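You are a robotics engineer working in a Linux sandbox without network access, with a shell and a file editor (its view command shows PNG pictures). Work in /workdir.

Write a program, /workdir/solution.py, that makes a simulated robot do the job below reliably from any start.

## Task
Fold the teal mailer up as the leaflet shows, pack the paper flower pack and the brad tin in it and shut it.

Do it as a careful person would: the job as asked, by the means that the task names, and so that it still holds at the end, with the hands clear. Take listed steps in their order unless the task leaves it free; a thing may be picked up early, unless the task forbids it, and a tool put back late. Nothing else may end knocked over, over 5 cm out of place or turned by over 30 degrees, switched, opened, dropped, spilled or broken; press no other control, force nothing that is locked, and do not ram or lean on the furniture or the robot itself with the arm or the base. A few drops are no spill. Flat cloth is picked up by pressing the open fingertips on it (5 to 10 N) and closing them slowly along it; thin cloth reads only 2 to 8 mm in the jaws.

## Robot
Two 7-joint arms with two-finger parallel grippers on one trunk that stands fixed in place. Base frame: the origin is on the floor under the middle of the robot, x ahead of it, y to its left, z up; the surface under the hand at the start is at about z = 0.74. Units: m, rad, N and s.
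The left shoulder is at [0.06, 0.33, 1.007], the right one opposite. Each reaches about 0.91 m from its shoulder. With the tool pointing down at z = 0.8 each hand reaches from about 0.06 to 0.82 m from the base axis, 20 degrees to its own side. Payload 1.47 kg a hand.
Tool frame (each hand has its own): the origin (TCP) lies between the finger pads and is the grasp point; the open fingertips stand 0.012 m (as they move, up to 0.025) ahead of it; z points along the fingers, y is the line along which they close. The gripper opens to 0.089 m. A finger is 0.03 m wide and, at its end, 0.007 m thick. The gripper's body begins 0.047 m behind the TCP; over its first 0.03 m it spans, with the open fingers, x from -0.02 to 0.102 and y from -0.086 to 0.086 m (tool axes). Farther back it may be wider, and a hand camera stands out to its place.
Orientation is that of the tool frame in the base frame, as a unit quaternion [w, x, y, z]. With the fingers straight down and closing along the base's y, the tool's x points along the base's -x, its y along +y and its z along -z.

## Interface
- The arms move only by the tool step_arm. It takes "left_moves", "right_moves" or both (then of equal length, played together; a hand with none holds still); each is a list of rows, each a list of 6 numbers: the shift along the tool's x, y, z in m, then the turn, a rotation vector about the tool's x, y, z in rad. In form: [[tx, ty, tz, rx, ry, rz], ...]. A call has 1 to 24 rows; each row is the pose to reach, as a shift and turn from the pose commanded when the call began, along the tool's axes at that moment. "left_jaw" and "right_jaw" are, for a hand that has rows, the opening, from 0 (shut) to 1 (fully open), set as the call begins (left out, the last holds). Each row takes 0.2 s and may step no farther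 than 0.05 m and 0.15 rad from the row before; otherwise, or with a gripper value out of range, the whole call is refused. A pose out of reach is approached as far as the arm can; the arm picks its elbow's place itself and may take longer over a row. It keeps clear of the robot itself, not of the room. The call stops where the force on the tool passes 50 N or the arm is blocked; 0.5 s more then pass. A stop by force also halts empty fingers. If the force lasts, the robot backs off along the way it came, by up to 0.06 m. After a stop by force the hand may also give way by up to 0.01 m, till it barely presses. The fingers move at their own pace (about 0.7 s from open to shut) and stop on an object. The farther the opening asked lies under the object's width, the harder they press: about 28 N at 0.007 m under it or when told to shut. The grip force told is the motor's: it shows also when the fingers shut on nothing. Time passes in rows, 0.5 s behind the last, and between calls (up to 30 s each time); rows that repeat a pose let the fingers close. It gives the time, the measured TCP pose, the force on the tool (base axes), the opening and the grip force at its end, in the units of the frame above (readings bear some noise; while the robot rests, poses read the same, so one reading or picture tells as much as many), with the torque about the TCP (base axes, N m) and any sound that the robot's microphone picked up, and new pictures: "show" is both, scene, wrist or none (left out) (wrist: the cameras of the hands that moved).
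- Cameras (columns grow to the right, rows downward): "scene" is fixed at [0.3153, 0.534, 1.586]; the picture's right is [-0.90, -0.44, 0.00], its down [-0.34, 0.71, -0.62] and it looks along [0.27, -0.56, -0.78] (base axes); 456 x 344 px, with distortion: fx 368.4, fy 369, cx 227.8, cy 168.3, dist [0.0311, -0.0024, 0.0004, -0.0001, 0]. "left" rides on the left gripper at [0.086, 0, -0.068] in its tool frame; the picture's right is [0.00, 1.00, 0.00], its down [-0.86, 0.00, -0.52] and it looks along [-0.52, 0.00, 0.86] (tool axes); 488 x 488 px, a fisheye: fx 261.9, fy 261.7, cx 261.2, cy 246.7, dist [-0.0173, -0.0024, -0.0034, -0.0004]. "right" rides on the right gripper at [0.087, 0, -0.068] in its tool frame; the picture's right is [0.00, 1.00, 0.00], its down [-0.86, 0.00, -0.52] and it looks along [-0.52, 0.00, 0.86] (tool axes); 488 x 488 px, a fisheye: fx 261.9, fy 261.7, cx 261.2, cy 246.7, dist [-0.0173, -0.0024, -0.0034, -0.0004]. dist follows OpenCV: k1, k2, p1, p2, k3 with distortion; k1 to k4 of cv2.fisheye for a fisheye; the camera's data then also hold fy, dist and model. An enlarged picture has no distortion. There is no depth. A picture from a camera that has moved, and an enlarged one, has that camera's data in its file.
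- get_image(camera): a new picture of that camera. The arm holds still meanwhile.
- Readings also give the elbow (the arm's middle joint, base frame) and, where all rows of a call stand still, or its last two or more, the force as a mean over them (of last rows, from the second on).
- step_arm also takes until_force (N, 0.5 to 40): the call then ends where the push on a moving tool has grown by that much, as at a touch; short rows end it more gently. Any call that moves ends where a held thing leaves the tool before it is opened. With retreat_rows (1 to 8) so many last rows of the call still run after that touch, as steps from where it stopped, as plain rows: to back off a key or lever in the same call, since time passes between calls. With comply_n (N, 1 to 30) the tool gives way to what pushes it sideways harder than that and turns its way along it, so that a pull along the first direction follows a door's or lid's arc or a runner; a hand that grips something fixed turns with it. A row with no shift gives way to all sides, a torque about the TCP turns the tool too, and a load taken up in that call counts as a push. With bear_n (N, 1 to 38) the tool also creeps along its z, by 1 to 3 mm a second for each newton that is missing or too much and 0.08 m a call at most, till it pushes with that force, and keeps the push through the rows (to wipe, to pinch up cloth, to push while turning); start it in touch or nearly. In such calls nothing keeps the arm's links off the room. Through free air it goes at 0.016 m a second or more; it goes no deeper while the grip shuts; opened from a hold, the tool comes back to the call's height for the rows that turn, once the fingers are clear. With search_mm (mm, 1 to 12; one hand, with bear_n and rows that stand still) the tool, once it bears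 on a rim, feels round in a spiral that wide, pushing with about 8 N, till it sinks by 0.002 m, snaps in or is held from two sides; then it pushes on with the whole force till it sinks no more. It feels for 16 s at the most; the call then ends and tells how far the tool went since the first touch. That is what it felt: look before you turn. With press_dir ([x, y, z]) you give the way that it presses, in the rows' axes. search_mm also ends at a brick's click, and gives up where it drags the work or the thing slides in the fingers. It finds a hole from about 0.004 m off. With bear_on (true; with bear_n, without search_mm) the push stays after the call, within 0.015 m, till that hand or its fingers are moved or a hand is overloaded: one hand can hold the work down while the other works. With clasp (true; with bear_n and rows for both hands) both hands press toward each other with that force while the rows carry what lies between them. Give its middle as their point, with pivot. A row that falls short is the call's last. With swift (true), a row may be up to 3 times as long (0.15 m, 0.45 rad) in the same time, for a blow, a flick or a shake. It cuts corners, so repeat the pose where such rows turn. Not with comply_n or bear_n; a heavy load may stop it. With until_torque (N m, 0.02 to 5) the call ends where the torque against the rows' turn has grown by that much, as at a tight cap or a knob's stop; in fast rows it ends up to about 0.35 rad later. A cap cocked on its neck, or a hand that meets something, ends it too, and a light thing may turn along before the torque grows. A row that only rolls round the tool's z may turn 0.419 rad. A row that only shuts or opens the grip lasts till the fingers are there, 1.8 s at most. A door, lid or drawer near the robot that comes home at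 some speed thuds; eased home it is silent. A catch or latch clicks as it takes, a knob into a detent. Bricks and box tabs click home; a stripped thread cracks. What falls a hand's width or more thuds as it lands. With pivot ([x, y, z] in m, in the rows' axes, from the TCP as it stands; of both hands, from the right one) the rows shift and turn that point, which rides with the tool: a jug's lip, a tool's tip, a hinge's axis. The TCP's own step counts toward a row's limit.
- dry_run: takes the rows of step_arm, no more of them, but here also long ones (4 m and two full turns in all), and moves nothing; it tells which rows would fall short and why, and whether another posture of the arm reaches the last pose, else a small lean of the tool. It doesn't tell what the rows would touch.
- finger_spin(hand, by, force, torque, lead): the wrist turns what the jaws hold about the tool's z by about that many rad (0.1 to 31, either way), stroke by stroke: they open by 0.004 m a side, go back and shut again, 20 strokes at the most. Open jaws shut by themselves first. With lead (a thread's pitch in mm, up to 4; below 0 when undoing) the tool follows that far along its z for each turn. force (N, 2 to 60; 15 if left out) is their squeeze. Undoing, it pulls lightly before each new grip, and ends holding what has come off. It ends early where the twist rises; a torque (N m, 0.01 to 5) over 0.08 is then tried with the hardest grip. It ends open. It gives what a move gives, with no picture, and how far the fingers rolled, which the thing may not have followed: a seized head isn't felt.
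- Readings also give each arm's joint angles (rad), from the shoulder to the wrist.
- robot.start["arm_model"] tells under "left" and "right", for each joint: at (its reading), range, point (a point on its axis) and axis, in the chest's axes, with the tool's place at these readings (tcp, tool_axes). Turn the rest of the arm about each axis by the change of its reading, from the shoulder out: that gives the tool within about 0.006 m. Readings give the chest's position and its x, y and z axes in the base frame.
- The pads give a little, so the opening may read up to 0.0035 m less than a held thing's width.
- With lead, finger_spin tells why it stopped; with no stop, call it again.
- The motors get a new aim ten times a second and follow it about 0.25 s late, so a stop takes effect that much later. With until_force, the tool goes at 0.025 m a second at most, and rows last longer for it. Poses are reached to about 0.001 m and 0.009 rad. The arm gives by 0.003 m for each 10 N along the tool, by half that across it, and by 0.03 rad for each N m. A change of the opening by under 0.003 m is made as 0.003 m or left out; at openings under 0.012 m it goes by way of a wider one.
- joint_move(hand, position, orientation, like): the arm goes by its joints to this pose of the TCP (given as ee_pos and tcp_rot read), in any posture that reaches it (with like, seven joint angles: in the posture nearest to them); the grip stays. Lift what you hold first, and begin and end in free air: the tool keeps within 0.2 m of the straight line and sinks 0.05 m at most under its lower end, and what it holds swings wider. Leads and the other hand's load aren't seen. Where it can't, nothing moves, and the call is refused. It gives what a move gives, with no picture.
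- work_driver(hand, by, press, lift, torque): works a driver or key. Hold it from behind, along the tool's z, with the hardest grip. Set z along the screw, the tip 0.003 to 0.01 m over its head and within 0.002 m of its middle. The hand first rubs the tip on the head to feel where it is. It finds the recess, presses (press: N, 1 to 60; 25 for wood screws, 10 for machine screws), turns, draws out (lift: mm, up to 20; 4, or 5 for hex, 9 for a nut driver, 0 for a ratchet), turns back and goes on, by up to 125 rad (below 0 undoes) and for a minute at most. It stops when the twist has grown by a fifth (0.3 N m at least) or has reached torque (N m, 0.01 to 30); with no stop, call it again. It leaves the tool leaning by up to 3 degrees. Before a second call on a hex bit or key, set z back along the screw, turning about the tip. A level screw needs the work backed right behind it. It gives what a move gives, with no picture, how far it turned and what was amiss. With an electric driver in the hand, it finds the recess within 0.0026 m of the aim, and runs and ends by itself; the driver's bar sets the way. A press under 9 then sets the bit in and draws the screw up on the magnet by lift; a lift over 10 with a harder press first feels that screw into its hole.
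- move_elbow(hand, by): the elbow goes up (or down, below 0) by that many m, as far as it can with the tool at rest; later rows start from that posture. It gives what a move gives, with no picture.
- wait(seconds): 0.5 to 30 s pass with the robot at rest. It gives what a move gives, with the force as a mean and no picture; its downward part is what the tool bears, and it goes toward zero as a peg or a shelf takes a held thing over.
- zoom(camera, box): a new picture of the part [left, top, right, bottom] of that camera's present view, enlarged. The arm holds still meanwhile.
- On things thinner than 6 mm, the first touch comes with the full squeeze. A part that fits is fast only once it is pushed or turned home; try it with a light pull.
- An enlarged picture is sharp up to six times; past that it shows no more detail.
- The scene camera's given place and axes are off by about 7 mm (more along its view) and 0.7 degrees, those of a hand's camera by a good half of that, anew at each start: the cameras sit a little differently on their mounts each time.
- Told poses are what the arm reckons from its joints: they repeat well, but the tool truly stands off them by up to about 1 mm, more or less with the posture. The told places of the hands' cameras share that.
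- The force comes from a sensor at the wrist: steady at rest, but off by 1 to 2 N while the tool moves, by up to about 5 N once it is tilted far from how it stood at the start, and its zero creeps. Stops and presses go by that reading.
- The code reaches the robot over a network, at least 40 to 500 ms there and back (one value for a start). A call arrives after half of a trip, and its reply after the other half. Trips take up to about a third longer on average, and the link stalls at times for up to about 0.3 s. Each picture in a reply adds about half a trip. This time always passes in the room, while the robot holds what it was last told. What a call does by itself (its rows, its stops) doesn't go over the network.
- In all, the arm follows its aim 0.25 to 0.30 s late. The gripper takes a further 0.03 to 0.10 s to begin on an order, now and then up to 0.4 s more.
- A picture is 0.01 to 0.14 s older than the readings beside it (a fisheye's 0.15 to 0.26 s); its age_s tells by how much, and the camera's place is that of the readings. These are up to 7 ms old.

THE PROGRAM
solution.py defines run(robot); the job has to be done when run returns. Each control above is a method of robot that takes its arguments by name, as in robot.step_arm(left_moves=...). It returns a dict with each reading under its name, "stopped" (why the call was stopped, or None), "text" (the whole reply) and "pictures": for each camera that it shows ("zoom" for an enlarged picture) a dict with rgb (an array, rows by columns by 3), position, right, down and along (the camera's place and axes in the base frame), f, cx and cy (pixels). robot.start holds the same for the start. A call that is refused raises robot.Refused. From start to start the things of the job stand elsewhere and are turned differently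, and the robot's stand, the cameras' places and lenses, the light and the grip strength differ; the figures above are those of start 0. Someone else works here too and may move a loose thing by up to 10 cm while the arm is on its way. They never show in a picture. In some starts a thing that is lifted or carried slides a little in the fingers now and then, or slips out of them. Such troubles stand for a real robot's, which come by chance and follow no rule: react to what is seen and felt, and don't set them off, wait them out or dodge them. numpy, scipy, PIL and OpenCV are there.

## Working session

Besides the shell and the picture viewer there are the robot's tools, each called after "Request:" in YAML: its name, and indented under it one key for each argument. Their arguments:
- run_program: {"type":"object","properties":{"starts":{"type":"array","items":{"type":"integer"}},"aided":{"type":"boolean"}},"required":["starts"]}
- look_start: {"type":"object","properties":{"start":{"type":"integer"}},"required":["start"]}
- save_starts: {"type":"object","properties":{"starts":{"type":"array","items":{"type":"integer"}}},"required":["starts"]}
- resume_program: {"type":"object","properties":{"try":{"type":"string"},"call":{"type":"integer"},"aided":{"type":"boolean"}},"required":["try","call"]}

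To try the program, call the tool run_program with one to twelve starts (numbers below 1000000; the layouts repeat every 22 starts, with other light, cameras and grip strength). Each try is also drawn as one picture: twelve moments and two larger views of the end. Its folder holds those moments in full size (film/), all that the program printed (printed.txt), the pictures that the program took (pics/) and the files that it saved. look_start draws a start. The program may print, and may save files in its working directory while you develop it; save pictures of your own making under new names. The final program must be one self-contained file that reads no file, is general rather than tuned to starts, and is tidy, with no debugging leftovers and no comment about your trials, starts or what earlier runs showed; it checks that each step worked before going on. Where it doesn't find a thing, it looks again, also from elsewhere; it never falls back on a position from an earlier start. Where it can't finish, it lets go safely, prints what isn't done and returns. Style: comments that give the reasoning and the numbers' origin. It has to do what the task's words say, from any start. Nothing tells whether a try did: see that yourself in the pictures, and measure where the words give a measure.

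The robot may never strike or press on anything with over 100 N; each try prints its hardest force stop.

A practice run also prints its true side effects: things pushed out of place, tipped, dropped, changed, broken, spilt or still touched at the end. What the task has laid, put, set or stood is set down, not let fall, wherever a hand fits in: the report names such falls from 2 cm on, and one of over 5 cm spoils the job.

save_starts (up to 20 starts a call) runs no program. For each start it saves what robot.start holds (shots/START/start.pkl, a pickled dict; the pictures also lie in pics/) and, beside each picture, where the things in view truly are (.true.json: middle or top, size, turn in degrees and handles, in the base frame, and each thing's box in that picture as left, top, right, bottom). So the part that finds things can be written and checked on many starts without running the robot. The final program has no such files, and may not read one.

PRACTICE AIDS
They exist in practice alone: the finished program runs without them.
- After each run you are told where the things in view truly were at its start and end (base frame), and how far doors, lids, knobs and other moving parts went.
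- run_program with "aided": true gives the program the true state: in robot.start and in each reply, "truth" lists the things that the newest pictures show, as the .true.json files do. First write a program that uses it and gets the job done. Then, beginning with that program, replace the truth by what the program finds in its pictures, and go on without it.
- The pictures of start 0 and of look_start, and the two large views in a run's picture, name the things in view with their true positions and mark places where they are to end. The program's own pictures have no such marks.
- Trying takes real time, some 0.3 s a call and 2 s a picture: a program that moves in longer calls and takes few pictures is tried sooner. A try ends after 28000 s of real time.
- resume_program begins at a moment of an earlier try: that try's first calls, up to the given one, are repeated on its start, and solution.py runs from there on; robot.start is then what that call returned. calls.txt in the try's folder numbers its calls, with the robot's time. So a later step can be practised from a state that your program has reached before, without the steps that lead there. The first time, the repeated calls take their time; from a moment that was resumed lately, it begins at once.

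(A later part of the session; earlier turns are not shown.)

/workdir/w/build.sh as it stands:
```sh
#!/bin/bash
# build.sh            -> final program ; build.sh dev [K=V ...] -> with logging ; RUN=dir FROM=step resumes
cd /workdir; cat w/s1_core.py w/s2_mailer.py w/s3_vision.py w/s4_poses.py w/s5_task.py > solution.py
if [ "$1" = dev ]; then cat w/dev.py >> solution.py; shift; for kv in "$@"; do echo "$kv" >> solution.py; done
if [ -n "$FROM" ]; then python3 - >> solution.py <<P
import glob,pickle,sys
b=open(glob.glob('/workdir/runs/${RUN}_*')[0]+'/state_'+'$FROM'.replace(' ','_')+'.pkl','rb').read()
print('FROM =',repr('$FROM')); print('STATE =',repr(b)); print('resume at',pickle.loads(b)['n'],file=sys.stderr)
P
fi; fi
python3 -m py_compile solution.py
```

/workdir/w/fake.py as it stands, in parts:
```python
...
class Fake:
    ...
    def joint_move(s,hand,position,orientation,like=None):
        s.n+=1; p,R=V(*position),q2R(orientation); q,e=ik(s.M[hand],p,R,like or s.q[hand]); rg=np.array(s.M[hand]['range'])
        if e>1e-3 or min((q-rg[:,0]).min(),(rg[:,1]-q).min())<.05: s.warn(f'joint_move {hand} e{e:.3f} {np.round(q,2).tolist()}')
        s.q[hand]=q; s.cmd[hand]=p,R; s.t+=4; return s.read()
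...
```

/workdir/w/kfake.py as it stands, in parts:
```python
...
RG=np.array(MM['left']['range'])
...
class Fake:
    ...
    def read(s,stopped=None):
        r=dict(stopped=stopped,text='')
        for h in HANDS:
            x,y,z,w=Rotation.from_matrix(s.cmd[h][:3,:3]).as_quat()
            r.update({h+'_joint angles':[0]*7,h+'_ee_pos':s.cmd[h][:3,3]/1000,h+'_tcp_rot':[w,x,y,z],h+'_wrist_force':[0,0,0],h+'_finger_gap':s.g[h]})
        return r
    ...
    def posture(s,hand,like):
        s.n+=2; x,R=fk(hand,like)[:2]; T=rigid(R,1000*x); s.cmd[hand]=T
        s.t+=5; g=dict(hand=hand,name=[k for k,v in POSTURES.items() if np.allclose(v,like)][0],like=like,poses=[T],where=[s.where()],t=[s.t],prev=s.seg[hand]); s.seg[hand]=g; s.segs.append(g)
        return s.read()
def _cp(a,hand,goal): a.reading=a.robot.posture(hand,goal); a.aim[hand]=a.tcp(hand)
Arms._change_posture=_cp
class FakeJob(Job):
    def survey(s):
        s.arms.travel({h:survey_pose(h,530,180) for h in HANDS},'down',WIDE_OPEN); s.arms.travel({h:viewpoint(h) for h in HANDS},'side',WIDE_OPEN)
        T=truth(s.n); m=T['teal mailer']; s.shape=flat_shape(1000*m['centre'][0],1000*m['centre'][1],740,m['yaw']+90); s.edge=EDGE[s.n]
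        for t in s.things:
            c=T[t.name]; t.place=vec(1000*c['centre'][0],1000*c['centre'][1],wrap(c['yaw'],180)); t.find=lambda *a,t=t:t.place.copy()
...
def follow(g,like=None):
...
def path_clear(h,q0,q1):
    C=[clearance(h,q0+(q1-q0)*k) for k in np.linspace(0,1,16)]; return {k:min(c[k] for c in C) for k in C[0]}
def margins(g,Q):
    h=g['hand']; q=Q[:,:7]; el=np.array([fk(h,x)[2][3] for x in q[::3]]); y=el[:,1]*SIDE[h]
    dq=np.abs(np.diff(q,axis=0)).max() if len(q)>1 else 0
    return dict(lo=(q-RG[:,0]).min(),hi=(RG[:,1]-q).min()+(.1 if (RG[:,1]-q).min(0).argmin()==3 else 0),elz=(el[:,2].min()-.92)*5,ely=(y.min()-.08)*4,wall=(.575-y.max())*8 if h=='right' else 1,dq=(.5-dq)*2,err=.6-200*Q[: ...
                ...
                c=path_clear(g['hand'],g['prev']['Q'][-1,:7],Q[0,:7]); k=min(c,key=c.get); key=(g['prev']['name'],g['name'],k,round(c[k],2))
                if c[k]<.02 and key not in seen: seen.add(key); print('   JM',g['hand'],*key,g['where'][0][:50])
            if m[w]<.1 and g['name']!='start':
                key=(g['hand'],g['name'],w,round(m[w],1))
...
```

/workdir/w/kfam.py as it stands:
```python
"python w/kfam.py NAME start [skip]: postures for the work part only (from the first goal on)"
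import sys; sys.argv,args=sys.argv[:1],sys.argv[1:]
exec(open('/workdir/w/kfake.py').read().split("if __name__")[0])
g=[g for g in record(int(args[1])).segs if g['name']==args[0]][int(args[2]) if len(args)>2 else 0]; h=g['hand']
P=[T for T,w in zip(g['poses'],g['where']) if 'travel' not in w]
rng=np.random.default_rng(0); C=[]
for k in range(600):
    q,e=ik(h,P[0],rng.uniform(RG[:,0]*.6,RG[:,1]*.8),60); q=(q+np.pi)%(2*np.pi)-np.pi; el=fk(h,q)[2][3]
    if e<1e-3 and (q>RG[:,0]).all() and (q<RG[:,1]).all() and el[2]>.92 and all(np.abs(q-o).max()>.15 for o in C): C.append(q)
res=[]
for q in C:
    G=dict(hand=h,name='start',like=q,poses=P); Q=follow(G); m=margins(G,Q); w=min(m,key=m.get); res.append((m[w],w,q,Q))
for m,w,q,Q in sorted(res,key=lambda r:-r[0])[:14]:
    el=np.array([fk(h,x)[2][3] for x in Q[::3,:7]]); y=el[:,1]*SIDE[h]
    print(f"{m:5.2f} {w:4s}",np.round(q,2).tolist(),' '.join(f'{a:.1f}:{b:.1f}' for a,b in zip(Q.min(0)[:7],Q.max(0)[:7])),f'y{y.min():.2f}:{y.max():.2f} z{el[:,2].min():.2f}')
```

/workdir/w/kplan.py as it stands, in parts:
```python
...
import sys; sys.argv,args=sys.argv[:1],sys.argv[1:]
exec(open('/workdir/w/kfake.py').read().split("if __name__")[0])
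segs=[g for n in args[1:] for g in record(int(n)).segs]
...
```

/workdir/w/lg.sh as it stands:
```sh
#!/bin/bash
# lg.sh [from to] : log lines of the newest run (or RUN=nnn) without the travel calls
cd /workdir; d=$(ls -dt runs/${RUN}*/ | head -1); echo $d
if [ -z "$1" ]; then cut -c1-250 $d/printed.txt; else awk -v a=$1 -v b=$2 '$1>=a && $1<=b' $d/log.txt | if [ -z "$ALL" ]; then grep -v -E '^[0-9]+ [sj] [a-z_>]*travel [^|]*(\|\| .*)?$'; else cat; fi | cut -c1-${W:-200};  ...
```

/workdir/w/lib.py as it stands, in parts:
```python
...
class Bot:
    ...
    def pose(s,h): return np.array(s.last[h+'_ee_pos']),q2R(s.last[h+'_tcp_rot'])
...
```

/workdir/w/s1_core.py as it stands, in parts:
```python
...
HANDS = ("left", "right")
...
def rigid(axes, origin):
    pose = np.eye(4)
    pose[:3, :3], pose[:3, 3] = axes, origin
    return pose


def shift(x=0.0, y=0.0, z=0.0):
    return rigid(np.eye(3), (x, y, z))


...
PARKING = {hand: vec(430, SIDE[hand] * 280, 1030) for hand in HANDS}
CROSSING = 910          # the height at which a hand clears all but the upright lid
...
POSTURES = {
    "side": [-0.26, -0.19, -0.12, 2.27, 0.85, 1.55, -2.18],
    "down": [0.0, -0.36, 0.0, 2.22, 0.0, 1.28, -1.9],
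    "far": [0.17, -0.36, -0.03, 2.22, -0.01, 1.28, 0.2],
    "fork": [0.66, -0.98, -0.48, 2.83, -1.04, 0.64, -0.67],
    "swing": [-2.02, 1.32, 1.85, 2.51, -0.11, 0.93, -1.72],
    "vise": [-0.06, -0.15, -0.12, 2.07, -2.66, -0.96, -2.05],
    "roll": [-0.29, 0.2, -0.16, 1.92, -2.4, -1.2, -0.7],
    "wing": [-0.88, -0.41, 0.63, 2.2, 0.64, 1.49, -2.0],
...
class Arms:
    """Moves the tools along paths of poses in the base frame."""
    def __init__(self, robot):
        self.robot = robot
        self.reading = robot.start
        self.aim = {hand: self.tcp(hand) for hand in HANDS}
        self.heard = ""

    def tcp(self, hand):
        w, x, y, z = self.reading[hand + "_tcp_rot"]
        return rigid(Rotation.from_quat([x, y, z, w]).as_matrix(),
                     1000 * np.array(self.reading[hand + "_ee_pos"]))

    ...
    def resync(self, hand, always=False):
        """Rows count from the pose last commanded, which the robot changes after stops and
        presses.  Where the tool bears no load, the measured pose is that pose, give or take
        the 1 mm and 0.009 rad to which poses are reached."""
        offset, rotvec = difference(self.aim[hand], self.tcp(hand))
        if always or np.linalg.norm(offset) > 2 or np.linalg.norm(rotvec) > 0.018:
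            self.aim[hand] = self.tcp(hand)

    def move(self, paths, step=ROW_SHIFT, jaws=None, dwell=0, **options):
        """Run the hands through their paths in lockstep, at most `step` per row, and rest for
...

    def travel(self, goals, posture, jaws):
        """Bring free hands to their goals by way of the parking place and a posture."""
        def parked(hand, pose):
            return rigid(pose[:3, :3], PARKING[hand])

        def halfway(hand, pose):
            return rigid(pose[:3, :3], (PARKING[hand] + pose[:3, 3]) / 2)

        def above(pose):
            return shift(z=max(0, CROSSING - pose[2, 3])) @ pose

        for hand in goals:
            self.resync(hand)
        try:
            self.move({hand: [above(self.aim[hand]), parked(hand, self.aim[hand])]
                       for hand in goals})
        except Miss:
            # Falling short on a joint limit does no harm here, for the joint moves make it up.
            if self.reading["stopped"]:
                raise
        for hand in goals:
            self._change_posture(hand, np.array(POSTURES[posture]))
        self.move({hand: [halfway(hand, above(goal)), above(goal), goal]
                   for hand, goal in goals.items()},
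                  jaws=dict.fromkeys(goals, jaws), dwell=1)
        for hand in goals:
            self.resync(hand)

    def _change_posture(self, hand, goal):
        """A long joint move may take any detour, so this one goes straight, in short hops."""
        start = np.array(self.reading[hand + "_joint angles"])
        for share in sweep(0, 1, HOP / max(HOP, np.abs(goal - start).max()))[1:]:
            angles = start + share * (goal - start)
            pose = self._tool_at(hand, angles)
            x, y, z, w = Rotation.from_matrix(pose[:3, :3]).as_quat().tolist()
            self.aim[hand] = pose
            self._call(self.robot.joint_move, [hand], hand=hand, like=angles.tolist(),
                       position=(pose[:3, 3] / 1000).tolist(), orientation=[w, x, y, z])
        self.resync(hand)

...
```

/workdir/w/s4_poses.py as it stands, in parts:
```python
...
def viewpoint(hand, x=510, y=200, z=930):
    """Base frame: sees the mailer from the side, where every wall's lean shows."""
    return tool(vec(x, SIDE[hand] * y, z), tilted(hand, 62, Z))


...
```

```bash
cd /workdir && python3 - <<'E'
p='/workdir/w/s1_core.py'; s=open(p).read()
a=s.index("    def travel(self"); b=s.index("    def _change_posture")
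s=s[:a]+'''    def travel(self, goals, posture, jaws):
        """Bring free hands to their goals by way of the parking place and a posture."""
        def way_out(hand, pose):
            above = shift(z=max(0, CROSSING - pose[2, 3])) @ pose
            return [pose, above, rigid(pose[:3, :3], (above[:3, 3] + PARKING[hand]) / 2)]

        for hand in goals:
            self.resync(hand)
        try:
            self.move({hand: way_out(hand, self.aim[hand])[1:] + [self.parked[hand]]
                       for hand in goals})
        except Miss:
            # Falling short on a joint limit does no harm here, for the joint moves make it up.
            if self.reading["stopped"]:
                raise
        for hand in goals:
            self._change_posture(hand, np.array(POSTURES[posture]))
        self.move({hand: way_out(hand, goal)[::-1] for hand, goal in goals.items()},
                  jaws=dict.fromkeys(goals, jaws), dwell=1)
        for hand in goals:
            self.resync(hand)

'''+s[b:]
s=s.replace('''        self.resync(hand)

    def _tool_at''','''        self.resync(hand)
        self.parked[hand] = self.aim[hand]

    def _tool_at''')
s=s.replace('''        self.heard = ""
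''','''        self.parked = {hand: rigid(self.aim[hand][:3, :3], PARKING[hand]) for hand in HANDS}
        self.heard = ""
''')
s=s.replace('[0.0, -0.36, 0.0, 2.22, 0.0, 1.28, -1.9]','[0.29, -0.36, -0.13, 2.22, -0.05, 1.28, -1.72]').replace('[-2.02, 1.32, 1.85, 2.51, -0.11, 0.93, -1.72]','[1.02, -1.03, -1.24, 2.5, 0.25, 0.96, -2.01]').replace('[-0.29, 0.2, -0.16, 1.92, -2.4, -1.2, -0.7]','[-0.21, 0.02, -0.12, 2.01, -2.43, -1.19, -0.55]')
open(p,'w').write(s)
p='/workdir/w/kfake.py'; s=open(p).read()
s=s.replace("a.aim[hand]=a.tcp(hand)\n","a.aim[hand]=a.parked[hand]=a.tcp(hand)\n").replace("if m[w]<.1 and","if m[w]<.15 and").replace("if c[k]<.02","if c[k]<.03")
open(p,'w').write(s)
E
python3 w/kfake.py 9 21 1 19
```

```text
start 9 calls 385 time 883 pics 38
   left down lo 0.1 travel [ 0.43  0.06 -0.23  1.73  0.06  1.61 -2.95]
   right down lo 0.1 travel [ 0.43  0.06 -0.23  1.73  0.06  1.61 -2.95]
   right down lo 0.04 fold_side>square_walls>travel>travel [ 0.44  0.12 -0.23  1.86  0.23  1.43 -3.01]
   left wing hi 0.12 shut_lid>leave_wing [ 0.43  0.21  0.46  2.8  -2.24  1.35  2.93]
   right wing lo -0.65 shut_lid>travel>travel [ 2.01 -0.95 -1.31  1.74 -3.71 -1.41  2.3 ]
start 21 calls 386 time 888 pics 38
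   left down lo 0.1 travel [ 0.43  0.06 -0.23  1.73  0.06  1.61 -2.95]
   right down lo 0.1 travel [ 0.43  0.06 -0.23  1.73  0.06  1.61 -2.95]
   right down lo 0.05 fold_side>square_walls>travel>travel [ 0.46  0.1  -0.23  1.9   0.23  1.42 -3.01]
   right roll lo 0.15 travel [ 0.8   0.4  -0.61  1.59 -2.9  -1.23  0.15]
   left roll lo 0.15 travel [ 0.8   0.4  -0.61  1.59 -2.9  -1.23  0.15]
   left wing hi 0.14 shut_lid>leave_wing [ 0.24  0.22  0.7   2.84 -2.2   1.41  2.92]
   right wing lo -0.74 shut_lid>travel>travel [ 1.45 -0.94 -0.98  2.31 -3.8  -0.75  2.78]
start 1 calls 360 time 842 pics 34
   left down lo 0.1 travel [ 0.43  0.06 -0.23  1.73  0.06  1.61 -2.95]
   right down lo 0.1 travel [ 0.43  0.06 -0.23  1.73  0.06  1.61 -2.95]
   right down lo 0.04 fold_side>square_walls>travel>travel [ 0.45  0.12 -0.23  1.87  0.23  1.43 -3.01]
   left wing hi 0.12 shut_lid>leave_wing [ 0.4   0.21  0.5   2.81 -2.24  1.36  2.93]
   right wing lo -0.66 shut_lid>travel>travel [ 2.01 -0.96 -1.3   1.74 -3.72 -1.42  2.31]
start 19 calls 359 time 836 pics 34
   left down lo 0.1 travel [ 0.43  0.06 -0.23  1.73  0.06  1.61 -2.95]
   right down lo 0.1 travel [ 0.43  0.06 -0.23  1.73  0.06  1.61 -2.95]
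   right down lo 0.04 fold_side>square_walls>travel>travel [ 0.45  0.12 -0.23  1.88  0.23  1.43 -3.01]
   left wing hi 0.13 shut_lid>leave_wing [ 0.38  0.21  0.52  2.81 -2.23  1.37  2.93]
   right wing lo -0.67 shut_lid>travel>travel [ 1.42 -0.89 -1.    2.29 -3.72 -0.72  2.7 ]
```

```bash
cd /workdir && python3 - <<'E'
p='/workdir/w/s1_core.py'; s=open(p).read()
a=s.index("    def travel(self"); b=s.index("    def _change_posture")
s=s[:a]+'''    def travel(self, goals, posture, jaws):
        """Bring free hands to their goals by way of the parking place and a posture."""
        def above(pose):
            return shift(z=max(0, CROSSING - pose[2, 3])) @ pose

        for hand in goals:
            self.resync(hand)
        try:
            self.move({hand: [above(self.aim[hand]), rigid(self.aim[hand][:3, :3], PARKING[hand])]
                       for hand in goals})
        except Miss:
            # Falling short on a joint limit does no harm here, for the joint moves make it up.
            if self.reading["stopped"]:
                raise
        for hand in goals:
            self._change_posture(hand, np.array(POSTURES[posture]))
        self.move({hand: [above(goal), goal] for hand, goal in goals.items()},
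                  jaws=dict.fromkeys(goals, jaws), dwell=1)
        for hand in goals:
            self.resync(hand)

'''+s[b:]
s=s.replace('''        self.parked[hand] = self.aim[hand]
''','').replace('''        self.parked = {hand: rigid(self.aim[hand][:3, :3], PARKING[hand]) for hand in HANDS}
''','')
open(p,'w').write(s)
E
sed -i 's/=a.parked\[hand\]//' w/kfake.py; python3 w/kfake.py 9 21;  cat >> /tmp/st.py <<'E'
E
python3 - <<'E'
import sys; sys.argv=sys.argv[:1]
exec(open('/workdir/w/kfake.py').read().split("if __name__")[0])
for n in range(22):
    f=Fake(n); j=FakeJob(f); j.n=n; j.survey(); o=''
    for g in f.segs[:2]:
        Q=follow(g); m=margins(g,Q); w=min(m,key=m.get); c=path_clear(g['hand'],np.clip(Q[-1,:7],RG[:,0],RG[:,1]),np.array(POSTURES['down'])); c.pop('box'); k=min(c,key=c.get)
        o+=f" {g['hand'][0]} {w} {m[w]:.2f} q0={np.round(g['like'],1).tolist()} {k} {c[k]:.2f};"
    print(n,o)
E
```

```text
start 9 calls 385 time 850 pics 38
   left down lo 0.05 travel [ 0.34 -0.14 -0.21  1.98  0.01  1.56 -3.01]
   right down lo 0.05 travel [ 0.34 -0.14 -0.21  1.98  0.01  1.56 -3.01]
   right down lo 0.11 fold_side>square_walls [ 0.42  0.58 -0.07  1.6   0.29  1.21 -2.94]
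   right roll lo 0.04 travel [ 0.72  0.2  -0.69  1.67 -3.01 -1.32  0.  ]
   JM right roll side leaf 0.01 travel
   left roll lo 0.04 travel [ 0.72  0.2  -0.69  1.67 -3.01 -1.32  0.  ]
   left down lo 0.11 travel [ 0.24 -0.5  -0.08  2.37 -0.08  1.09 -2.94]
   left wing hi 0.12 shut_lid>leave_wing [ 0.42  0.21  0.47  2.8  -2.24  1.35  2.93]
   right wing hi 0.12 shut_lid>leave_wing [ 0.42  0.21  0.47  2.8  -2.24  1.35  2.93]
start 21 calls 386 time 853 pics 38
   left down lo 0.05 travel [ 0.34 -0.14 -0.21  1.98  0.01  1.56 -3.01]
   right down lo 0.05 travel [ 0.34 -0.14 -0.21  1.98  0.01  1.56 -3.01]
   right down lo 0.11 fold_side>square_walls [ 0.44  0.53 -0.07  1.69  0.3   1.18 -2.94]
   right roll lo 0.04 travel [ 0.71  0.2  -0.68  1.67 -3.02 -1.32  0.01]
   JM right roll side leaf 0.01 travel
   left roll lo 0.04 travel [ 0.71  0.2  -0.68  1.67 -3.02 -1.32  0.01]
   left down lo 0.08 travel [ 0.18 -0.5  -0.02  2.38 -0.04  1.09 -2.97]
   left wing hi 0.14 shut_lid>leave_wing [ 0.24  0.22  0.71  2.84 -2.2   1.41  2.92]
   right wing hi 0.14 shut_lid>leave_wing [ 0.24  0.22  0.71  2.84 -2.2   1.41  2.92]
0  l lo 0.19 q0=[0.7, -0.4, -0.3, 2.1, -0.1, 1.4, -2.7] mid 0.15; r lo 0.50 q0=[1.4, -0.4, -0.9, 2.2, -0.4, 1.3, -2.4] wall 0.09;
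1  l hi -0.15 q0=[-0.4, 0.1, -0.2, 1.7, 0.0, 1.4, 2.5] mid 0.14; r hi -0.17 q0=[-0.3, -0.3, -0.5, 2.3, -0.1, 1.1, 2.4] mid 0.14;
2  l lo 0.19 q0=[0.7, -0.2, -0.2, 2.0, -0.1, 1.3, -2.7] mid 0.15; r hi -0.02 q0=[-0.7, -0.6, -0.1, 2.4, -0.1, 1.4, 2.3] mid 0.14;
3  l lo 0.11 q0=[0.5, -0.1, 0.0, 1.9, 0.0, 1.3, -2.6] mid 0.15; r hi 0.15 q0=[-1.0, -0.4, 0.8, 2.2, 0.3, 1.2, 2.8] mid 0.12;
4  l lo 0.04 q0=[0.2, 0.0, 0.1, 2.0, -0.0, 1.1, -2.9] mid 0.15; r lo 0.54 q0=[1.3, -0.8, -0.7, 2.1, -0.5, 1.6, -2.4] wall 0.08;
5  l lo 0.16 q0=[0.6, -0.2, -0.3, 2.2, -0.1, 1.1, -2.8] mid 0.15; r hi -0.05 q0=[-0.7, -0.3, -0.1, 2.2, -0.0, 1.2, 2.4] mid 0.14;
6  l hi -0.09 q0=[-0.6, -0.3, -0.3, 2.0, -0.1, 1.4, 2.3] mid 0.14; r lo 0.12 q0=[0.5, -0.1, 0.0, 2.0, 0.0, 1.2, -2.6] mid 0.15;
7  l lo 0.10 q0=[0.5, -0.1, 0.0, 2.1, 0.0, 1.1, -2.6] mid 0.15; r lo 0.51 q0=[1.4, -0.5, -0.8, 2.0, -0.4, 1.5, -2.4] wall 0.09;
8  l lo 0.18 q0=[0.7, -0.3, -0.3, 2.2, -0.1, 1.2, -2.7] mid 0.15; r err 0.52 q0=[1.7, -0.5, -1.2, 2.1, -0.5, 1.3, -2.5] wall 0.07;
9  l lo 0.48 q0=[1.9, -0.8, -1.4, 1.8, -0.7, 1.5, -2.6] mid 0.15; r lo 0.48 q0=[1.5, -0.3, -0.9, 2.0, -0.3, 1.3, -2.5] wall 0.09;
10  l lo 0.46 q0=[1.8, -0.7, -1.4, 1.8, -0.7, 1.5, -2.6] mid 0.15; r lo 0.20 q0=[0.8, -0.3, -0.1, 2.1, -0.0, 1.4, -2.5] mid 0.15;
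11  l lo 0.16 q0=[0.7, -0.1, 0.0, 1.9, 0.0, 1.4, -2.4] mid 0.15; r lo 0.53 q0=[1.3, -0.8, -0.7, 2.2, -0.5, 1.6, -2.4] wall 0.08;
12  l hi -0.10 q0=[-0.6, 0.1, -0.1, 1.8, 0.0, 1.2, 2.5] mid 0.14; r hi -0.03 q0=[-0.8, -0.3, -0.1, 2.1, -0.0, 1.3, 2.3] mid 0.14;
13  l lo 0.51 q0=[1.6, -0.5, -1.2, 2.2, -0.5, 1.2, -2.5] mid 0.15; r lo 0.40 q0=[1.4, -0.4, -1.1, 2.2, -0.4, 1.2, -2.7] wall 0.10;
14  l lo 0.19 q0=[0.7, -0.4, -0.3, 2.1, -0.1, 1.4, -2.7] mid 0.15; r lo -0.26 q0=[-0.5, 0.5, 0.9, 1.6, -0.4, 1.3, -2.7] mid 0.14;
15  l lo 0.13 q0=[0.6, -0.1, 0.1, 1.8, 0.0, 1.4, -2.4] mid 0.15; r lo 0.29 q0=[1.2, -0.6, -1.0, 2.1, -0.5, 1.4, -2.8] wall 0.11;
16  l hi -0.10 q0=[-0.6, 0.1, -0.1, 1.8, 0.0, 1.2, 2.5] mid 0.14; r hi -0.02 q0=[-0.8, -0.3, -0.1, 2.0, -0.0, 1.4, 2.3] mid 0.14;
17  l lo 0.16 q0=[0.7, -0.2, -0.0, 1.9, -0.0, 1.4, -2.5] mid 0.15; r hi 0.21 q0=[-1.0, -0.7, 0.6, 2.3, 0.4, 1.5, 2.6] mid 0.10;
18  l lo 0.18 q0=[0.6, -0.4, -0.3, 2.2, -0.1, 1.4, -2.7] mid 0.15; r lo 0.51 q0=[1.5, -0.4, -0.9, 2.0, -0.3, 1.4, -2.4] wall 0.09;
19  l hi 0.06 q0=[-1.0, -0.3, 0.1, 2.1, 0.0, 1.3, 2.3] mid 0.14; r hi -0.02 q0=[-0.7, -0.3, 0.1, 2.1, 0.0, 1.3, 2.4] mid 0.14;
20  l lo 0.32 q0=[1.1, -0.4, -0.4, 2.1, -0.2, 1.4, -2.4] mid 0.15; r lo 0.34 q0=[1.4, -0.3, -1.1, 2.1, -0.3, 1.2, -2.7] wall 0.11;
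21  l lo 0.07 q0=[0.5, 0.2, 0.2, 1.8, -0.0, 1.2, -2.4] mid 0.15; r hi 0.16 q0=[-1.0, -0.4, 0.7, 2.2, 0.3, 1.2, 2.7] mid 0.11;
```

```bash
cd /workdir && w/build.sh dev "TRIES=2" "CHEAT=False"
```

```text
(no output)
```

Request:
run_program:
  starts: [9]
  aided: true

```text
start 9: the program ran to its end; ended at 292 s after 168 calls; force stops 0; side effects: none; picture: runs/049_start9/film.png
truly, at the start (base frame, m): teal mailer middle [0.598, 0.081, 0.741], turned -57.0 degrees; paper flower pack middle [0.664, 0.335, 0.749], turned -37.0 degrees; teal mailer inside top [0.601, 0.083, 0.743], turned -57.0 degrees; brad tin middle [0.628, -0.219, 0.749], turned -178.0 degrees; teal mailer left inner wall middle [0.497, 0.237, 0.741], turned to 0.0 degrees (shut 90.0, open 0.0); teal mailer left wall top middle [0.515, 0.209, 0.741], turned to 0.0 degrees (shut 90.0, open 0.0); teal mailer left back ear middle [0.608, 0.217, 0.741], turned to 0.0 degrees (shut 90.0, open 0.0); teal mailer left outer wall middle [0.533, 0.181, 0.741], turned to -0.0 degrees (shut 90.0, open 0.0); teal mailer left lid wing middle [0.684, 0.255, 0.741], turned to 0.0 degrees (shut 90.0, open 0.0); teal mailer right front ear middle [0.587, -0.055, 0.741], turned to -0.0 degrees (shut 90.0, open 0.0); teal mailer left front ear middle [0.469, 0.127, 0.741], turned to -0.0 degrees (shut 90.0, open 0.0); teal mailer front wall middle [0.527, 0.035, 0.741], turned to 0.0 degrees (shut 90.0, open 0.0); teal mailer back wall middle [0.668, 0.126, 0.741], turned to -0.0 degrees (shut 90.0, open 0.0); teal mailer lid middle [0.737, 0.171, 0.741], turned to -0.0 degrees (shut 90.0, open 0.0); teal mailer tuck flap middle [0.804, 0.214, 0.741], turned to -0.0 degrees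 (shut 90.0, open 0.0); teal mailer right outer wall middle [0.662, -0.019, 0.741], turned to -0.0 degrees (shut 90.0, open 0.0)
truly, at the end (base frame, m): teal mailer middle [0.51, -0.001, 0.742], turned -90.0 degrees; paper flower pack middle [0.649, 0.338, 0.749], turned -120.0 degrees; teal mailer inside top [0.514, 0.0, 0.743], turned -90.0 degrees; brad tin middle [0.628, -0.238, 0.749], turned -178.0 degrees; teal mailer right inner wall middle [0.511, -0.187, 0.743], turned to -0.0 degrees (shut 90.0, open 0.0); teal mailer left inner wall middle [0.508, 0.186, 0.742], turned to -0.0 degrees (shut 90.0, open 0.0); teal mailer left lid wing middle [0.62, 0.099, 0.839], turned to 0.1 degrees (shut 90.0, open 0.0); teal mailer right lid wing middle [0.621, -0.099, 0.839], turned to 0.4 degrees (shut 90.0, open 0.0); teal mailer right wall top middle [0.51, -0.153, 0.742], turned to -0.0 degrees (shut 90.0, open 0.0); teal mailer left wall top middle [0.509, 0.152, 0.741], turned to 0.0 degrees (shut 90.0, open 0.0); teal mailer right front ear middle [0.442, -0.109, 0.767], turned to 0.3 degrees (shut 90.0, open 0.0); teal mailer left back ear middle [0.578, 0.108, 0.766], turned to -0.0 degrees (shut 90.0, open 0.0); teal mailer left front ear middle [0.441, 0.108, 0.767], turned to -0.2 degrees (shut 90.0, open 0.0); teal mailer right back ear middle [0.579, -0.109, 0.766], turned to 0.3 degrees (shut 90.0, open 0.0); teal mailer right outer wall middle [0.51, -0.12, 0.742], turned to 0.7 degrees (shut 90.0, open 0.0); teal mailer left outer wall middle [0.509, 0.118, 0.741], turned to -0.0 degrees (shut 90.0, open 0.0)
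truly, parts that move: teal mailer left inner wall turns from 90 (shut) to 0 (open) degrees: 0 at the start, 0 to 0 on the way, -0 at the end; teal mailer left wall top turns from 90 (shut) to 0 (open) degrees: 0 at the start, 0 to 0 on the way, 0 at the end; teal mailer left back ear turns from 90 (shut) to 0 (open) degrees: 0 at the start, -0.4 to 0.4 on the way, -0 at the end; teal mailer left outer wall turns from 90 (shut) to 0 (open) degrees: -0 at the start, -1 to 0.2 on the way, -0 at the end; teal mailer left lid wing turns from 90 (shut) to 0 (open) degrees: 0 at the start, 0 to 0.1 on the way, 0.1 at the end; teal mailer right front ear turns from 90 (shut) to 0 (open) degrees: -0 at the start, -0 to 0.3 on the way, 0.3 at the end; teal mailer left front ear turns from 90 (shut) to 0 (open) degrees: -0 at the start, -0.2 to 0.3 on the way, -0.2 at the end; teal mailer front wall turns from 90 (shut) to 0 (open) degrees: 0 at the start, -0.3 to 94.1 on the way, 60.5 at the end
[13]   paper flower pack [664.  336.3 -38.1] [ 0.   1.3 -1.1]
[13]   brad tin [ 622.1 -219.6   85.6] [-5.9 -0.6 83.6]
[13] survey x=598(-0.2) y=81(+0.4) yaw=33(-0.3)
  edge 434.0 {'left': array([  4.7,  -1.4, -13. ,   0.1,  -0.1,  -0.1]), 'right': array([-0.3, -0.5, -2.8,  0.1, -0.2,  0.8])} [(array([664. , 336.3, -38.1]), [0.664, 0.335], -37.0), (array([ 622.1, -219.6,   85.6]), [0.628, -0.219], -178.0)]
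[13] == front wall up
[17]   paper flower pack [675.4 325.5 -39.3] [11.4 -9.5 -2.3]
[19]   paper flower pack [662.6 335.6 -38.1] [-1.4  0.6 -1.1]
[31]   brad tin [ 629.5 -219.5  -90. ] [  1.5  -0.5 -92. ]
[33]   brad tin [ 630.5 -220.   -90. ] [  2.5  -1.  -92. ]
[47] look x=598(-0.1) y=81(+0.3) yaw=33(-0.3)
[74] look x=507(+0.1) y=0(+0.1) yaw=2(-0.3)
[107] look x=452(+0.0) y=4(+0.5) yaw=0(-0.0) FW=60(+0.0?)
[107] == back wall up
[143] look x=510(-0.4) y=-1(+0.8) yaw=0(-0.1) pitch=0(+0.0?) FW=60(+0.0?) BW=60(+0.0?)
[143] == left ears in
left ears in: refused: it found no way there; nothing moved
[153] look x=510(-0.4) y=-1(+0.8) yaw=0(-0.1) FW=60(+0.0?) BW=60(+0.0?) LFE=-0(-0.9) LBE=-0(-1.0)
left ears in: refused: it found no way there; nothing moved
[162] look x=510(-0.5) y=-1(+0.7) yaw=0(-0.1) FW=60(+0.0?) BW=60(+0.0?) LFE=-0(-0.9) LBE=-0(-1.0)
Not done: left ears in
```

```bash
cd /workdir && W=215 w/lg.sh 60 140;  ALL=1 W=230 w/lg.sh 144 149
```

```text
runs/049_start9/
60 s bring_to_edg>lift_off R[-76.7 -147.2 6.6] F[-0.8 -0.4 0.] g0.0 e1.1 || M(598,81,33,t0)
61 s bring_to_edg>go L[75.7 148.1 -0.1] F[-0.2 0.2 0.3] g0.0 e0.9 R[-76.1 -147.3 -0.1] F[-0.8 -0.6 1.8] g0.0 e0.4 || M(598,81,33,t0)
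62 s bring_to_edg>go L[71.8 143.1 -0.1] F[-0.4 0.3 0.2] g0.0 e0.8 R[-72.3 -143.1 0.] F[-0.5 -0.2 1.] g0.0 e0.6 || M(598,81,33,t0)
63 s raise_front_>bring_to_edg L[47.3 108.7 -0.1] F[-0.5 0.5 0.1] g0.0 e0.8 R[-171.2 -126.5 -0.2] F[0.5 -0.8 1.4] g0.0 e0.3 || M(557,42,18,t0)
64 s raise_front_>bring_to_edg L[14. 64.1 0.2] F[-0.3 0.9 0.] g0.0 e1.3 R[-262.1 -99.2 -0.1] F[-0.2 -0.5 0.9] g0.0 e0.8 || M(509,-1,2,t0)
65 s bring_to_edg>go L[71. 143.1 0.3] F[0.5 1.3 -0.1] g0.0 e1.1 R[-71.6 -142.9 -0.1] F[-0.8 -1.7 0.7] g0.0 e0.8 || M(508,0,2,t0)
66 s bring_to_edg>go L[72.8 144.3 30.9] F[-0.1 0.3 0.] g0.0 e1.0 R[-72.8 -144.9 30.] F[-0.1 -0.3 0.4] g0.0 e0.4 || M(507,0,1,t0)
68 j travel>_change_post L[-98.5 265. 241.4] F[-0.5 0.2 0.2] g0.0 e0.7 q[-0.06, -0.27, -0.06, 2.24, 0.43, 1.41, -1.02] || M(507,0,1,t0)
69 j travel>_change_post L[-73.9 259.4 274.1] F[-0.7 -0.3 -0.1] g0.0 e0.5 q[-0.2, -0.19, -0.18, 2.27, 0.84, 1.54, -2.18] || M(507,0,1,t0)
70 j travel>_change_post R[-101.9 -265.4 240.9] F[-0.7 0.3 -0.8] g0.0 e0.6 q[0.03, -0.27, -0.14, 2.24, 0.39, 1.42, -1.0] || M(507,0,1,t0)
71 j travel>_change_post R[-74. -258.6 273.8] F[-0.8 0.4 -0.9] g0.0 e0.6 q[-0.23, -0.19, -0.14, 2.27, 0.85, 1.54, -2.17] || M(507,0,1,t0)
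76 j travel>_change_post R[-111.7 -252.5 244.7] F[-0.7 0.4 -1.1] g88.8 e0.7 q[-0.14, -0.22, -0.1, 2.26, 0.61, 1.5, -1.44] || M(507,0,1,t0)
77 j travel>_change_post R[-111.7 -267.5 238.8] F[-0.7 0.1 -0.7] g88.8 e0.6 q[0.02, -0.29, -0.07, 2.24, 0.3, 1.39, -0.61] || M(507,0,1,t0)
78 j travel>_change_post R[-84. -277.6 264.8] F[-0.3 0. -0.1] g88.8 e0.5 q[0.16, -0.36, -0.02, 2.22, -0.0, 1.28, 0.19] || M(507,0,1,t0)
80 s raise_front_>pin R[14.9 -44.9 14.7] F[-0.3 0.1 -0.2] g0.0 e0.2 || M(507,0,1,t0)
81 s pin>touch R[14.8 -45. 4.1] F[-0.6 -0.1 0.3] g0.0 e7.3 | stopped in row 8 (right hand): the force on the tool changed by as much as was asked; the commanded pose now lies on the row's line, as far along as the t
82 s raise_front_>pin R[16.5 -44.4 2.6] F[-8.1 -4.9 23.2] g0.0 e2.2 || M(509,0,2,t0)
84 j travel>_change_post L[-127.1 356. 194.9] F[-0.1 -0.1 0.2] g88.8 e0.8 q[0.22, -0.56, -0.34, 2.56, -0.06, 1.13, -1.46] R[16.9 -44.2 2.6] F[-7.9 -3.9 23.] g0.0 e0.4 q[0.31, 0.49, 0.18, 2.06, 0.33, 0.49, 0.16] || M
85 j travel>_change_post L[-53.8 282.4 274.1] F[-0.2 -0.1 -0.1] g88.8 e0.9 q[0.66, -0.98, -0.48, 2.83, -1.04, 0.65, -0.66] R[17. -44.1 2.6] F[-7.7 -3.5 22.6] g0.0 e0.6 q[0.31, 0.49, 0.18, 2.06, 0.33, 0.49, 0.16] || 
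87 s raise_front_ L[-78.4 55.4 -9.2] F[-0.5 -0.2 0.1] g49.9 e0.7 R[17.5 -43.7 2.8] F[-7.6 -3.4 22.7] g0.0 e1.2 || M(509,1,2,t0)
88 s raise_front_ L[-62.1 55.5 40.1] F[-4. 0.4 -2.6] g50.9 e2.3 R[19.4 -43.1 2.9] F[-4. -2.3 22.4] g0.0 e3.0 || M(512,2,1,t0) FW=38
89 s raise_front_ L[-68.2 55.2 37.3] F[-4. 0.8 -2.] g36.5 e1.8 R[19.6 -43.1 2.9] F[-2.9 -1.6 21.5] g0.0 e3.2 || M(512,2,0,t0) FW=38
90 s raise_front_ L[-73.3 54.7 32.7] F[-2.5 -0.4 -2.4] g22.7 e1.5 R[19.7 -43.1 2.9] F[-2.8 -1.6 21.4] g0.0 e3.3 || M(513,2,0,t0) FW=38
91 s raise_front_ L[-76.9 55. 28.9] F[-2.4 0.7 -1.3] g10.4 e0.8 R[19.7 -43. 2.9] F[-2.4 -1.3 21.4] g0.0 e3.3 || M(513,2,0,t0) FW=39
92 s raise_front_ L[-77. 54.9 28.8] F[0.6 2.2 3.3] g3.5 e2.5 R[19.8 -43. 2.9] F[-2.6 -1.4 21.3] g0.0 e3.4 || M(513,2,0,t0) FW=42
93 s raise_front_ L[-50. 53.7 42.2] F[1.3 0.8 8.6] g3.5 e6.6 R[19.7 -42.9 2.9] F[-2.8 -1.5 21.8] g0.0 e3.4 || M(512,2,1,t0) FW=87
94 s unpin>lift_off L[-49.7 53.6 42.2] F[0.3 0.1 8.4] g3.5 e6.9 R[15.1 -45.2 21.4] F[-0.3 0.4 -0.5] g0.0 e13.3 || M(512,2,1,t0) FW=87
95 s raise_front_>unpin L[-49.7 53.7 42.1] F[1.3 -0.4 7.3] g3.2 e6.8 R[15. -199.8 120.2] F[-0.2 0.6 -0.3] g0.0 e0.2 || M(513,2,1,t0) FW=88
96 s raise_front_ L[-52.1 54. 42.1] F[-2.3 2.1 10.2] g2.9 e5.9 || M(507,3,2,t0) FW=91
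97 s release_fron>carry L[-51.3 54.8 38.8] F[1. 0.6 3.8] g3.2 e3.1 || M(453,3,0,t5) FW=94
98 s raise_front_>release_fron L[-65. 54.8 35.4] F[-1.1 0.2 2.7] g2.9 e1.2 || M(452,4,0,t7) FW=76 BW=-1
99 s unpinch>set_jaws L[-64.8 54.9 34.5] F[-0.4 -0.3 0.1] g24.0 e0.5 || M(452,4,0,t0) FW=60
100 s release_fron>unpinch L[-89.7 55.2 99.8] F[0. -0.2 0.4] g24.0 e0.6 || M(452,4,0,t0) FW=60
102 j travel>_change_post L[-20.8 258.7 273.8] F[-0.4 -0.3 0.1] g24.0 e0.4 q[-0.25, -0.19, -0.13, 2.27, 0.84, 1.55, -2.18] || M(452,4,0,t0) FW=60
103 j travel>_change_post R[-33. -261.9 254.4] F[-0.5 0.3 -0.9] g0.0 e0.5 q[-0.12, -0.27, -0.08, 2.25, 0.56, 1.42, -1.15] || M(452,4,0,t0) FW=60
104 j travel>_change_post R[-20. -258.9 273.7] F[-0.5 0.4 -1.2] g0.0 e0.6 q[-0.18, -0.19, -0.2, 2.27, 0.84, 1.54, -2.17] || M(452,4,0,t0) FW=60
109 j travel>_change_post L[-37.7 284.5 316.9] F[-0.3 -0.6 -0.3] g88.8 e0.4 q[0.38, -0.59, -0.7, 2.39, 0.58, 1.29, -2.13] || M(452,4,0,t0) FW=60
110 j travel>_change_post L[-19.4 253.2 279.2] F[-0.4 -0.6 -0.3] g88.8 e0.2 q[1.02, -1.03, -1.24, 2.5, 0.24, 0.96, -2.0] || M(452,4,0,t0) FW=60
112 s grip_front_w>pinch L[-71.5 65.5 31.2] F[-0.6 -0.4 -0.3] g36.0 e0.6 || M(452,4,0,t0) FW=60
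113 s pinch>set_jaws L[-71.5 65.3 31.3] F[-0.4 -0.3 0.1] g2.9 e0.5 || M(452,4,0,t0) FW=60
114 s raise_back_w>grip_front_w L[-53.3 64.9 36.7] F[-0.3 -0.9 0.6] g3.2 e0.4 || M(453,3,0,t0) FW=90
115 s raise_back_w>carry L[-53.7 65.5 36.6] F[-0.4 0. 0.4] g2.9 e0.6 || M(450,0,0,t0) FW=90
117 j travel>_change_post R[-48.8 -254. 245.9] F[-0.8 0.5 -0.7] g88.8 e0.4 q[-0.07, -0.22, -0.16, 2.25, 0.6, 1.5, -1.43] || M(450,-1,0,t0) FW=90
118 j travel>_change_post R[-48. -269.5 238.7] F[-1. 0. -0.5] g88.8 e0.4 q[0.01, -0.29, -0.06, 2.24, 0.3, 1.4, -0.62] || M(450,-1,0,t0) FW=90
119 j travel>_change_post R[-21. -279.5 265.] F[-0.4 -0.1 -0.3] g88.8 e0.5 q[0.16, -0.36, -0.02, 2.22, -0.01, 1.28, 0.2] || M(450,-1,0,t0) FW=90
121 s raise_back_w>pin R[248.2 -35.4 14.7] F[-0.3 -0.1 -0.3] g0.0 e0.5 || M(450,-1,0,t0) FW=90
122 s pin>touch R[248. -35.4 7.1] F[-0.5 0.4 0.3] g0.0 e10.3 | stopped in row 6 (right hand): the force on the tool changed by as much as was asked; the commanded pose now lies on the row's line, as far along as the
123 s raise_back_w>pin R[249.2 -34.5 6.3] F[-4.9 -1.7 11.3] g0.0 e1.6 || M(451,-1,0,t0) FW=89
124 s raise_back_w>swing L[126.4 65.7 117.] F[-1.5 1.8 2.6] g3.2 e3.8 R[253.8 -35.9 6.3] F[0.4 -2.2 12.3] g0.0 e5.5 || M(527,-1,0,t109) FW=48 BW=108 lid=1
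125 s raise_back_w>swing L[173.5 65.6 77.4] F[0.4 0.7 6.6] g3.2 e7.8 R[253.7 -35.8 6.3] F[0.5 -2. 12.5] g0.0 e5.5 || M(549,0,-1,t138) FW=36 BW=136 lid=1
126 s raise_back_w>swing L[60.4 65.5 131.4] F[-0.9 0.1 0.4] g2.9 e0.8 R[253.8 -35.5 6.4] F[0. -1.8 12.6] g0.0 e5.4 || M(497,-1,0,t77) LOW=-1 FW=60 BW=75 lid=2
127 s unpin>lift_off R[247.9 -34.8 26.4] F[-0.4 0.3 0.1] g0.0 e12.7 || M(497,0,-1,t76) LOW=-1 FW=60 BW=75 lid=2
128 s raise_back_w>unpin R[98.6 -259.3 150.2] F[0. 0.1 0.1] g0.0 e1.7 || M(497,0,-1,t76) LOW=-1 FW=61 BW=75 lid=2
129 s raise_back_w>swing L[-54.1 65.5 36.9] F[-0.7 -0.2 1.5] g2.9 e0.9 || M(450,-1,0,t0) FW=90 BW=58 lid=2
130 s release_fron>carry L[-53.8 65.6 36.9] F[-1.4 -0.3 1.3] g3.2 e0.8 || M(508,-1,0,t0) FW=90 BW=58 lid=2
131 s raise_back_w>release_fron L[-65.5 65.8 34.5] F[-0.3 0. 0.1] g2.9 e0.8 || M(510,0,0,t0) FW=70 BW=58 lid=2
132 s unpinch>set_jaws L[-65.5 65.6 34.7] F[-0.2 -0.6 -0.2] g24.0 e0.7 || M(510,-1,0,t0) FW=60 BW=58 lid=2
133 s release_fron>unpinch L[-75.8 128.8 62.1] F[0. -0.4 0.2] g24.0 e0.4 || M(510,-1,0,t0) FW=60 BW=58
135 j travel>_change_post L[-88.6 287. 318.2] F[-0.4 -0.7 0.] g24.0 e0.7 q[0.38, -0.58, -0.68, 2.38, 0.59, 1.27, -2.12] || M(510,-1,0,t0) FW=60
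136 j travel>_change_post L[-79.1 258.8 273.8] F[-0.6 0. 0.] g24.0 e0.2 q[-0.24, -0.19, -0.14, 2.27, 0.85, 1.55, -2.18] || M(510,-1,0,t0)
137 j travel>_change_post R[-90.6 -268.1 254.8] F[-0.2 0.1 -0.2] g0.0 e0.6 q[-0.03, -0.33, -0.07, 2.26, 0.4, 1.34, 0.57] || M(510,-1,0,t0)
138 j travel>_change_post R[-93.7 -261.7 253.8] F[-1. 0.4 -0.4] g0.0 e0.2 q[-0.09, -0.28, -0.1, 2.26, 0.55, 1.41, -0.34] || M(510,-1,0,t0)
139 j travel>_change_post R[-89.9 -257.8 260.4] F[-0.8 0.3 -0.5] g0.0 e0.3 q[-0.18, -0.24, -0.11, 2.27, 0.7, 1.48, -1.26] || M(510,-1,0,t0)
140 j travel>_change_post R[-79.2 -258.6 274.3] F[-0.9 0.3 -1.1] g0.0 e0.2 q[-0.22, -0.19, -0.16, 2.27, 0.85, 1.55, -2.18] || M(510,-1,0,t0)
runs/049_start9/
144 s pinch>travel R[-80.7 -256.9 278.] F[-0.7 0.4 -1.] g88.8 e0.7 || M(510,-1,0,t0) FW=60 BW=58 lid=2
145 j travel>_change_post R[16.8 -533. 241.6] F[0.3 -0.3 0.9] g88.8 e0.3 q[-0.17, -0.15, -0.17, 2.21, -0.28, 0.76, -2.18] || M(510,-1,0,t0) FW=60 BW=58 lid=2
146 s unpinch>set_jaws L[1.1 200.3 190.2] F[-0.4 -0.3 -0.2] g88.8 e0.2 || M(510,-1,0,t0) FW=60 BW=58 lid=2
147 s let_go>unpinch L[1.3 262.4 222.6] F[-0.4 -0.3 0.] g88.8 e0.5 || M(510,-1,0,t0) FW=60 BW=58 lid=2
148 s look>travel L[-78.7 258.8 278.3] F[-0.3 -0.4 0.] g88.8 e0.4 R[-74.2 -286. 267.1] F[0.1 -0.2 0.9] g88.8 e0.4 || M(510,-1,0,t0)
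149 j travel>_change_post L[-79.3 259.2 274.5] F[-0.4 -0.3 -0.2] g88.8 e0.7 q[-0.25, -0.19, -0.13, 2.27, 0.85, 1.55, -2.18] || M(510,-1,0,t0)
```

```bash
cd /workdir && python3 w/kfam.py vise 9 | head -8; python3 w/kfam.py vise 21 | head -8; cat w/s1_core.py w/s2_mailer.py w/s3_vision.py w/s4_poses.py > solution.py; cat >> solution.py <<'E'

def run(robot):
    a = Arms(robot); hand = 'left'
    def jm(q):
        pose = a._tool_at(hand, q); x, y, z, w = Rotation.from_matrix(pose[:3, :3]).as_quat().tolist(); t0 = a.reading['time']
        try:
            a.reading = robot.joint_move(hand=hand, like=list(map(float, q)), position=(pose[:3, 3] / 1000).tolist(), orientation=[w, x, y, z])
            return f"ok{a.reading['time'] - t0:.1f}/{np.abs(np.array(a.reading[hand + '_joint angles']) - q).max():.2f}"
        except robot.Refused as r: return 'NO(' + str(r)[:14] + ')'
    a.travel({'right': viewpoint('right')}, 'side', 88)
    a._change_posture(hand, np.array(POSTURES['side']))
    for A, B, n in (('side', 'vise', 8), ('vise', 'side', 3), ('side', 'roll', 8), ('roll', 'side', 3), ('side', 'roll', 3), ('roll', 'far', 3), ('far', 'roll', 3), ('roll', 'down', 3), ('down', 'roll', 3)):
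        print(A, B, [jm(q) for q in np.linspace(POSTURES[A], POSTURES[B], n + 1)[1:]])
E
```

```text
 0.55 lo   [-0.56, 1.18, 1.63, 2.42, 1.37, -1.1, 0.37] -0.6:-0.4 1.1:1.3 1.5:1.7 1.9:2.4 1.3:1.8 -1.1:-1.0 -0.1:0.4 y0.41:0.43 z1.10
 0.36 lo   [0.26, 0.2, 0.22, 2.24, -2.69, -0.24, -1.58] 0.3:0.4 0.1:0.6 0.1:0.2 1.8:2.2 -2.7:-2.6 -0.6:-0.2 -1.6:-1.5 y0.26:0.29 z1.24
 0.35 lo   [-0.54, 1.41, 1.68, 2.4, 1.3, -1.3, 0.3] -0.6:-0.4 1.3:1.5 1.6:1.8 1.9:2.4 1.2:1.6 -1.3:-1.2 -0.1:0.3 y0.41:0.43 z1.04
 0.34 hi   [2.59, -1.31, -1.48, 2.41, 1.33, -1.22, 0.33] 2.5:2.7 -1.4:-1.2 -1.6:-1.4 1.9:2.4 1.2:1.7 -1.2:-1.1 -0.1:0.4 y0.41:0.43 z1.07
 0.34 hi   [2.57, -1.1, -1.53, 2.43, 1.4, -1.03, 0.39] 2.5:2.7 -1.3:-0.9 -1.7:-1.5 1.9:2.4 1.3:1.8 -1.0:-0.9 -0.1:0.4 y0.40:0.43 z1.11
 0.33 ely  [-0.95, -0.42, 1.7, 2.54, 1.61, 0.37, 0.87] -1.5:-0.6 -0.5:-0.1 1.3:2.0 2.3:2.6 1.2:1.8 0.2:0.8 0.7:1.2 y0.16:0.23 z1.25
 0.29 ely  [2.21, 0.51, -1.48, 2.55, 1.64, 0.45, 0.87] 1.7:2.5 0.3:0.6 -1.8:-1.2 2.3:2.6 1.3:1.8 0.3:0.8 0.8:1.2 y0.15:0.21 z1.25
 0.25 dq   [-0.58, 0.86, 1.55, 2.44, 1.49, -0.81, 0.43] -0.7:-0.4 0.6:1.1 1.3:1.6 1.9:2.4 1.3:2.0 -0.9:-0.6 -0.2:0.5 y0.38:0.41 z1.16
 0.51 lo   [-0.56, 1.21, 1.65, 2.48, 1.35, -1.15, 0.43] -0.6:-0.4 1.1:1.3 1.5:1.7 2.0:2.5 1.2:1.7 -1.2:-1.0 -0.0:0.5 y0.41:0.43 z1.09
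 0.41 lo   [0.28, 0.15, 0.22, 2.31, -2.63, -0.22, -1.63] 0.2:0.4 0.1:0.5 -0.0:0.3 1.9:2.3 -2.6:-2.5 -0.6:-0.1 -1.8:-1.6 y0.26:0.29 z1.25
 0.36 hi   [2.58, -1.25, -1.48, 2.48, 1.34, -1.18, 0.42] 2.5:2.7 -1.4:-1.1 -1.6:-1.4 2.0:2.5 1.2:1.7 -1.2:-1.1 -0.0:0.4 y0.41:0.43 z1.08
 0.35 hi   [2.56, -0.99, -1.53, 2.49, 1.42, -0.95, 0.48] 2.5:2.7 -1.2:-0.8 -1.7:-1.4 2.0:2.5 1.3:1.9 -1.0:-0.8 -0.1:0.5 y0.39:0.42 z1.14
 0.35 lo   [-0.54, 1.39, 1.69, 2.47, 1.29, -1.31, 0.37] -0.6:-0.4 1.3:1.5 1.6:1.8 2.0:2.5 1.2:1.6 -1.3:-1.2 -0.0:0.4 y0.42:0.43 z1.05
 0.30 dq   [-0.58, 0.92, 1.6, 2.5, 1.44, -0.89, 0.5] -0.7:-0.4 0.7:1.1 1.4:1.7 2.0:2.5 1.3:1.9 -0.9:-0.7 -0.1:0.6 y0.39:0.41 z1.15
 0.30 dq   [0.35, 0.15, 0.12, 2.33, -2.49, -0.22, -1.79] 0.2:0.7 0.1:0.5 -0.3:0.3 1.9:2.3 -2.5:-2.2 -0.7:-0.1 -2.1:-1.7 y0.25:0.29 z1.25
 0.29 ely  [-0.81, -0.59, 1.59, 2.6, 1.68, 0.51, 0.9] -1.4:-0.5 -0.6:-0.4 1.3:1.9 2.3:2.6 1.3:1.8 0.3:0.8 0.8:1.2 y0.15:0.21 z1.25
```

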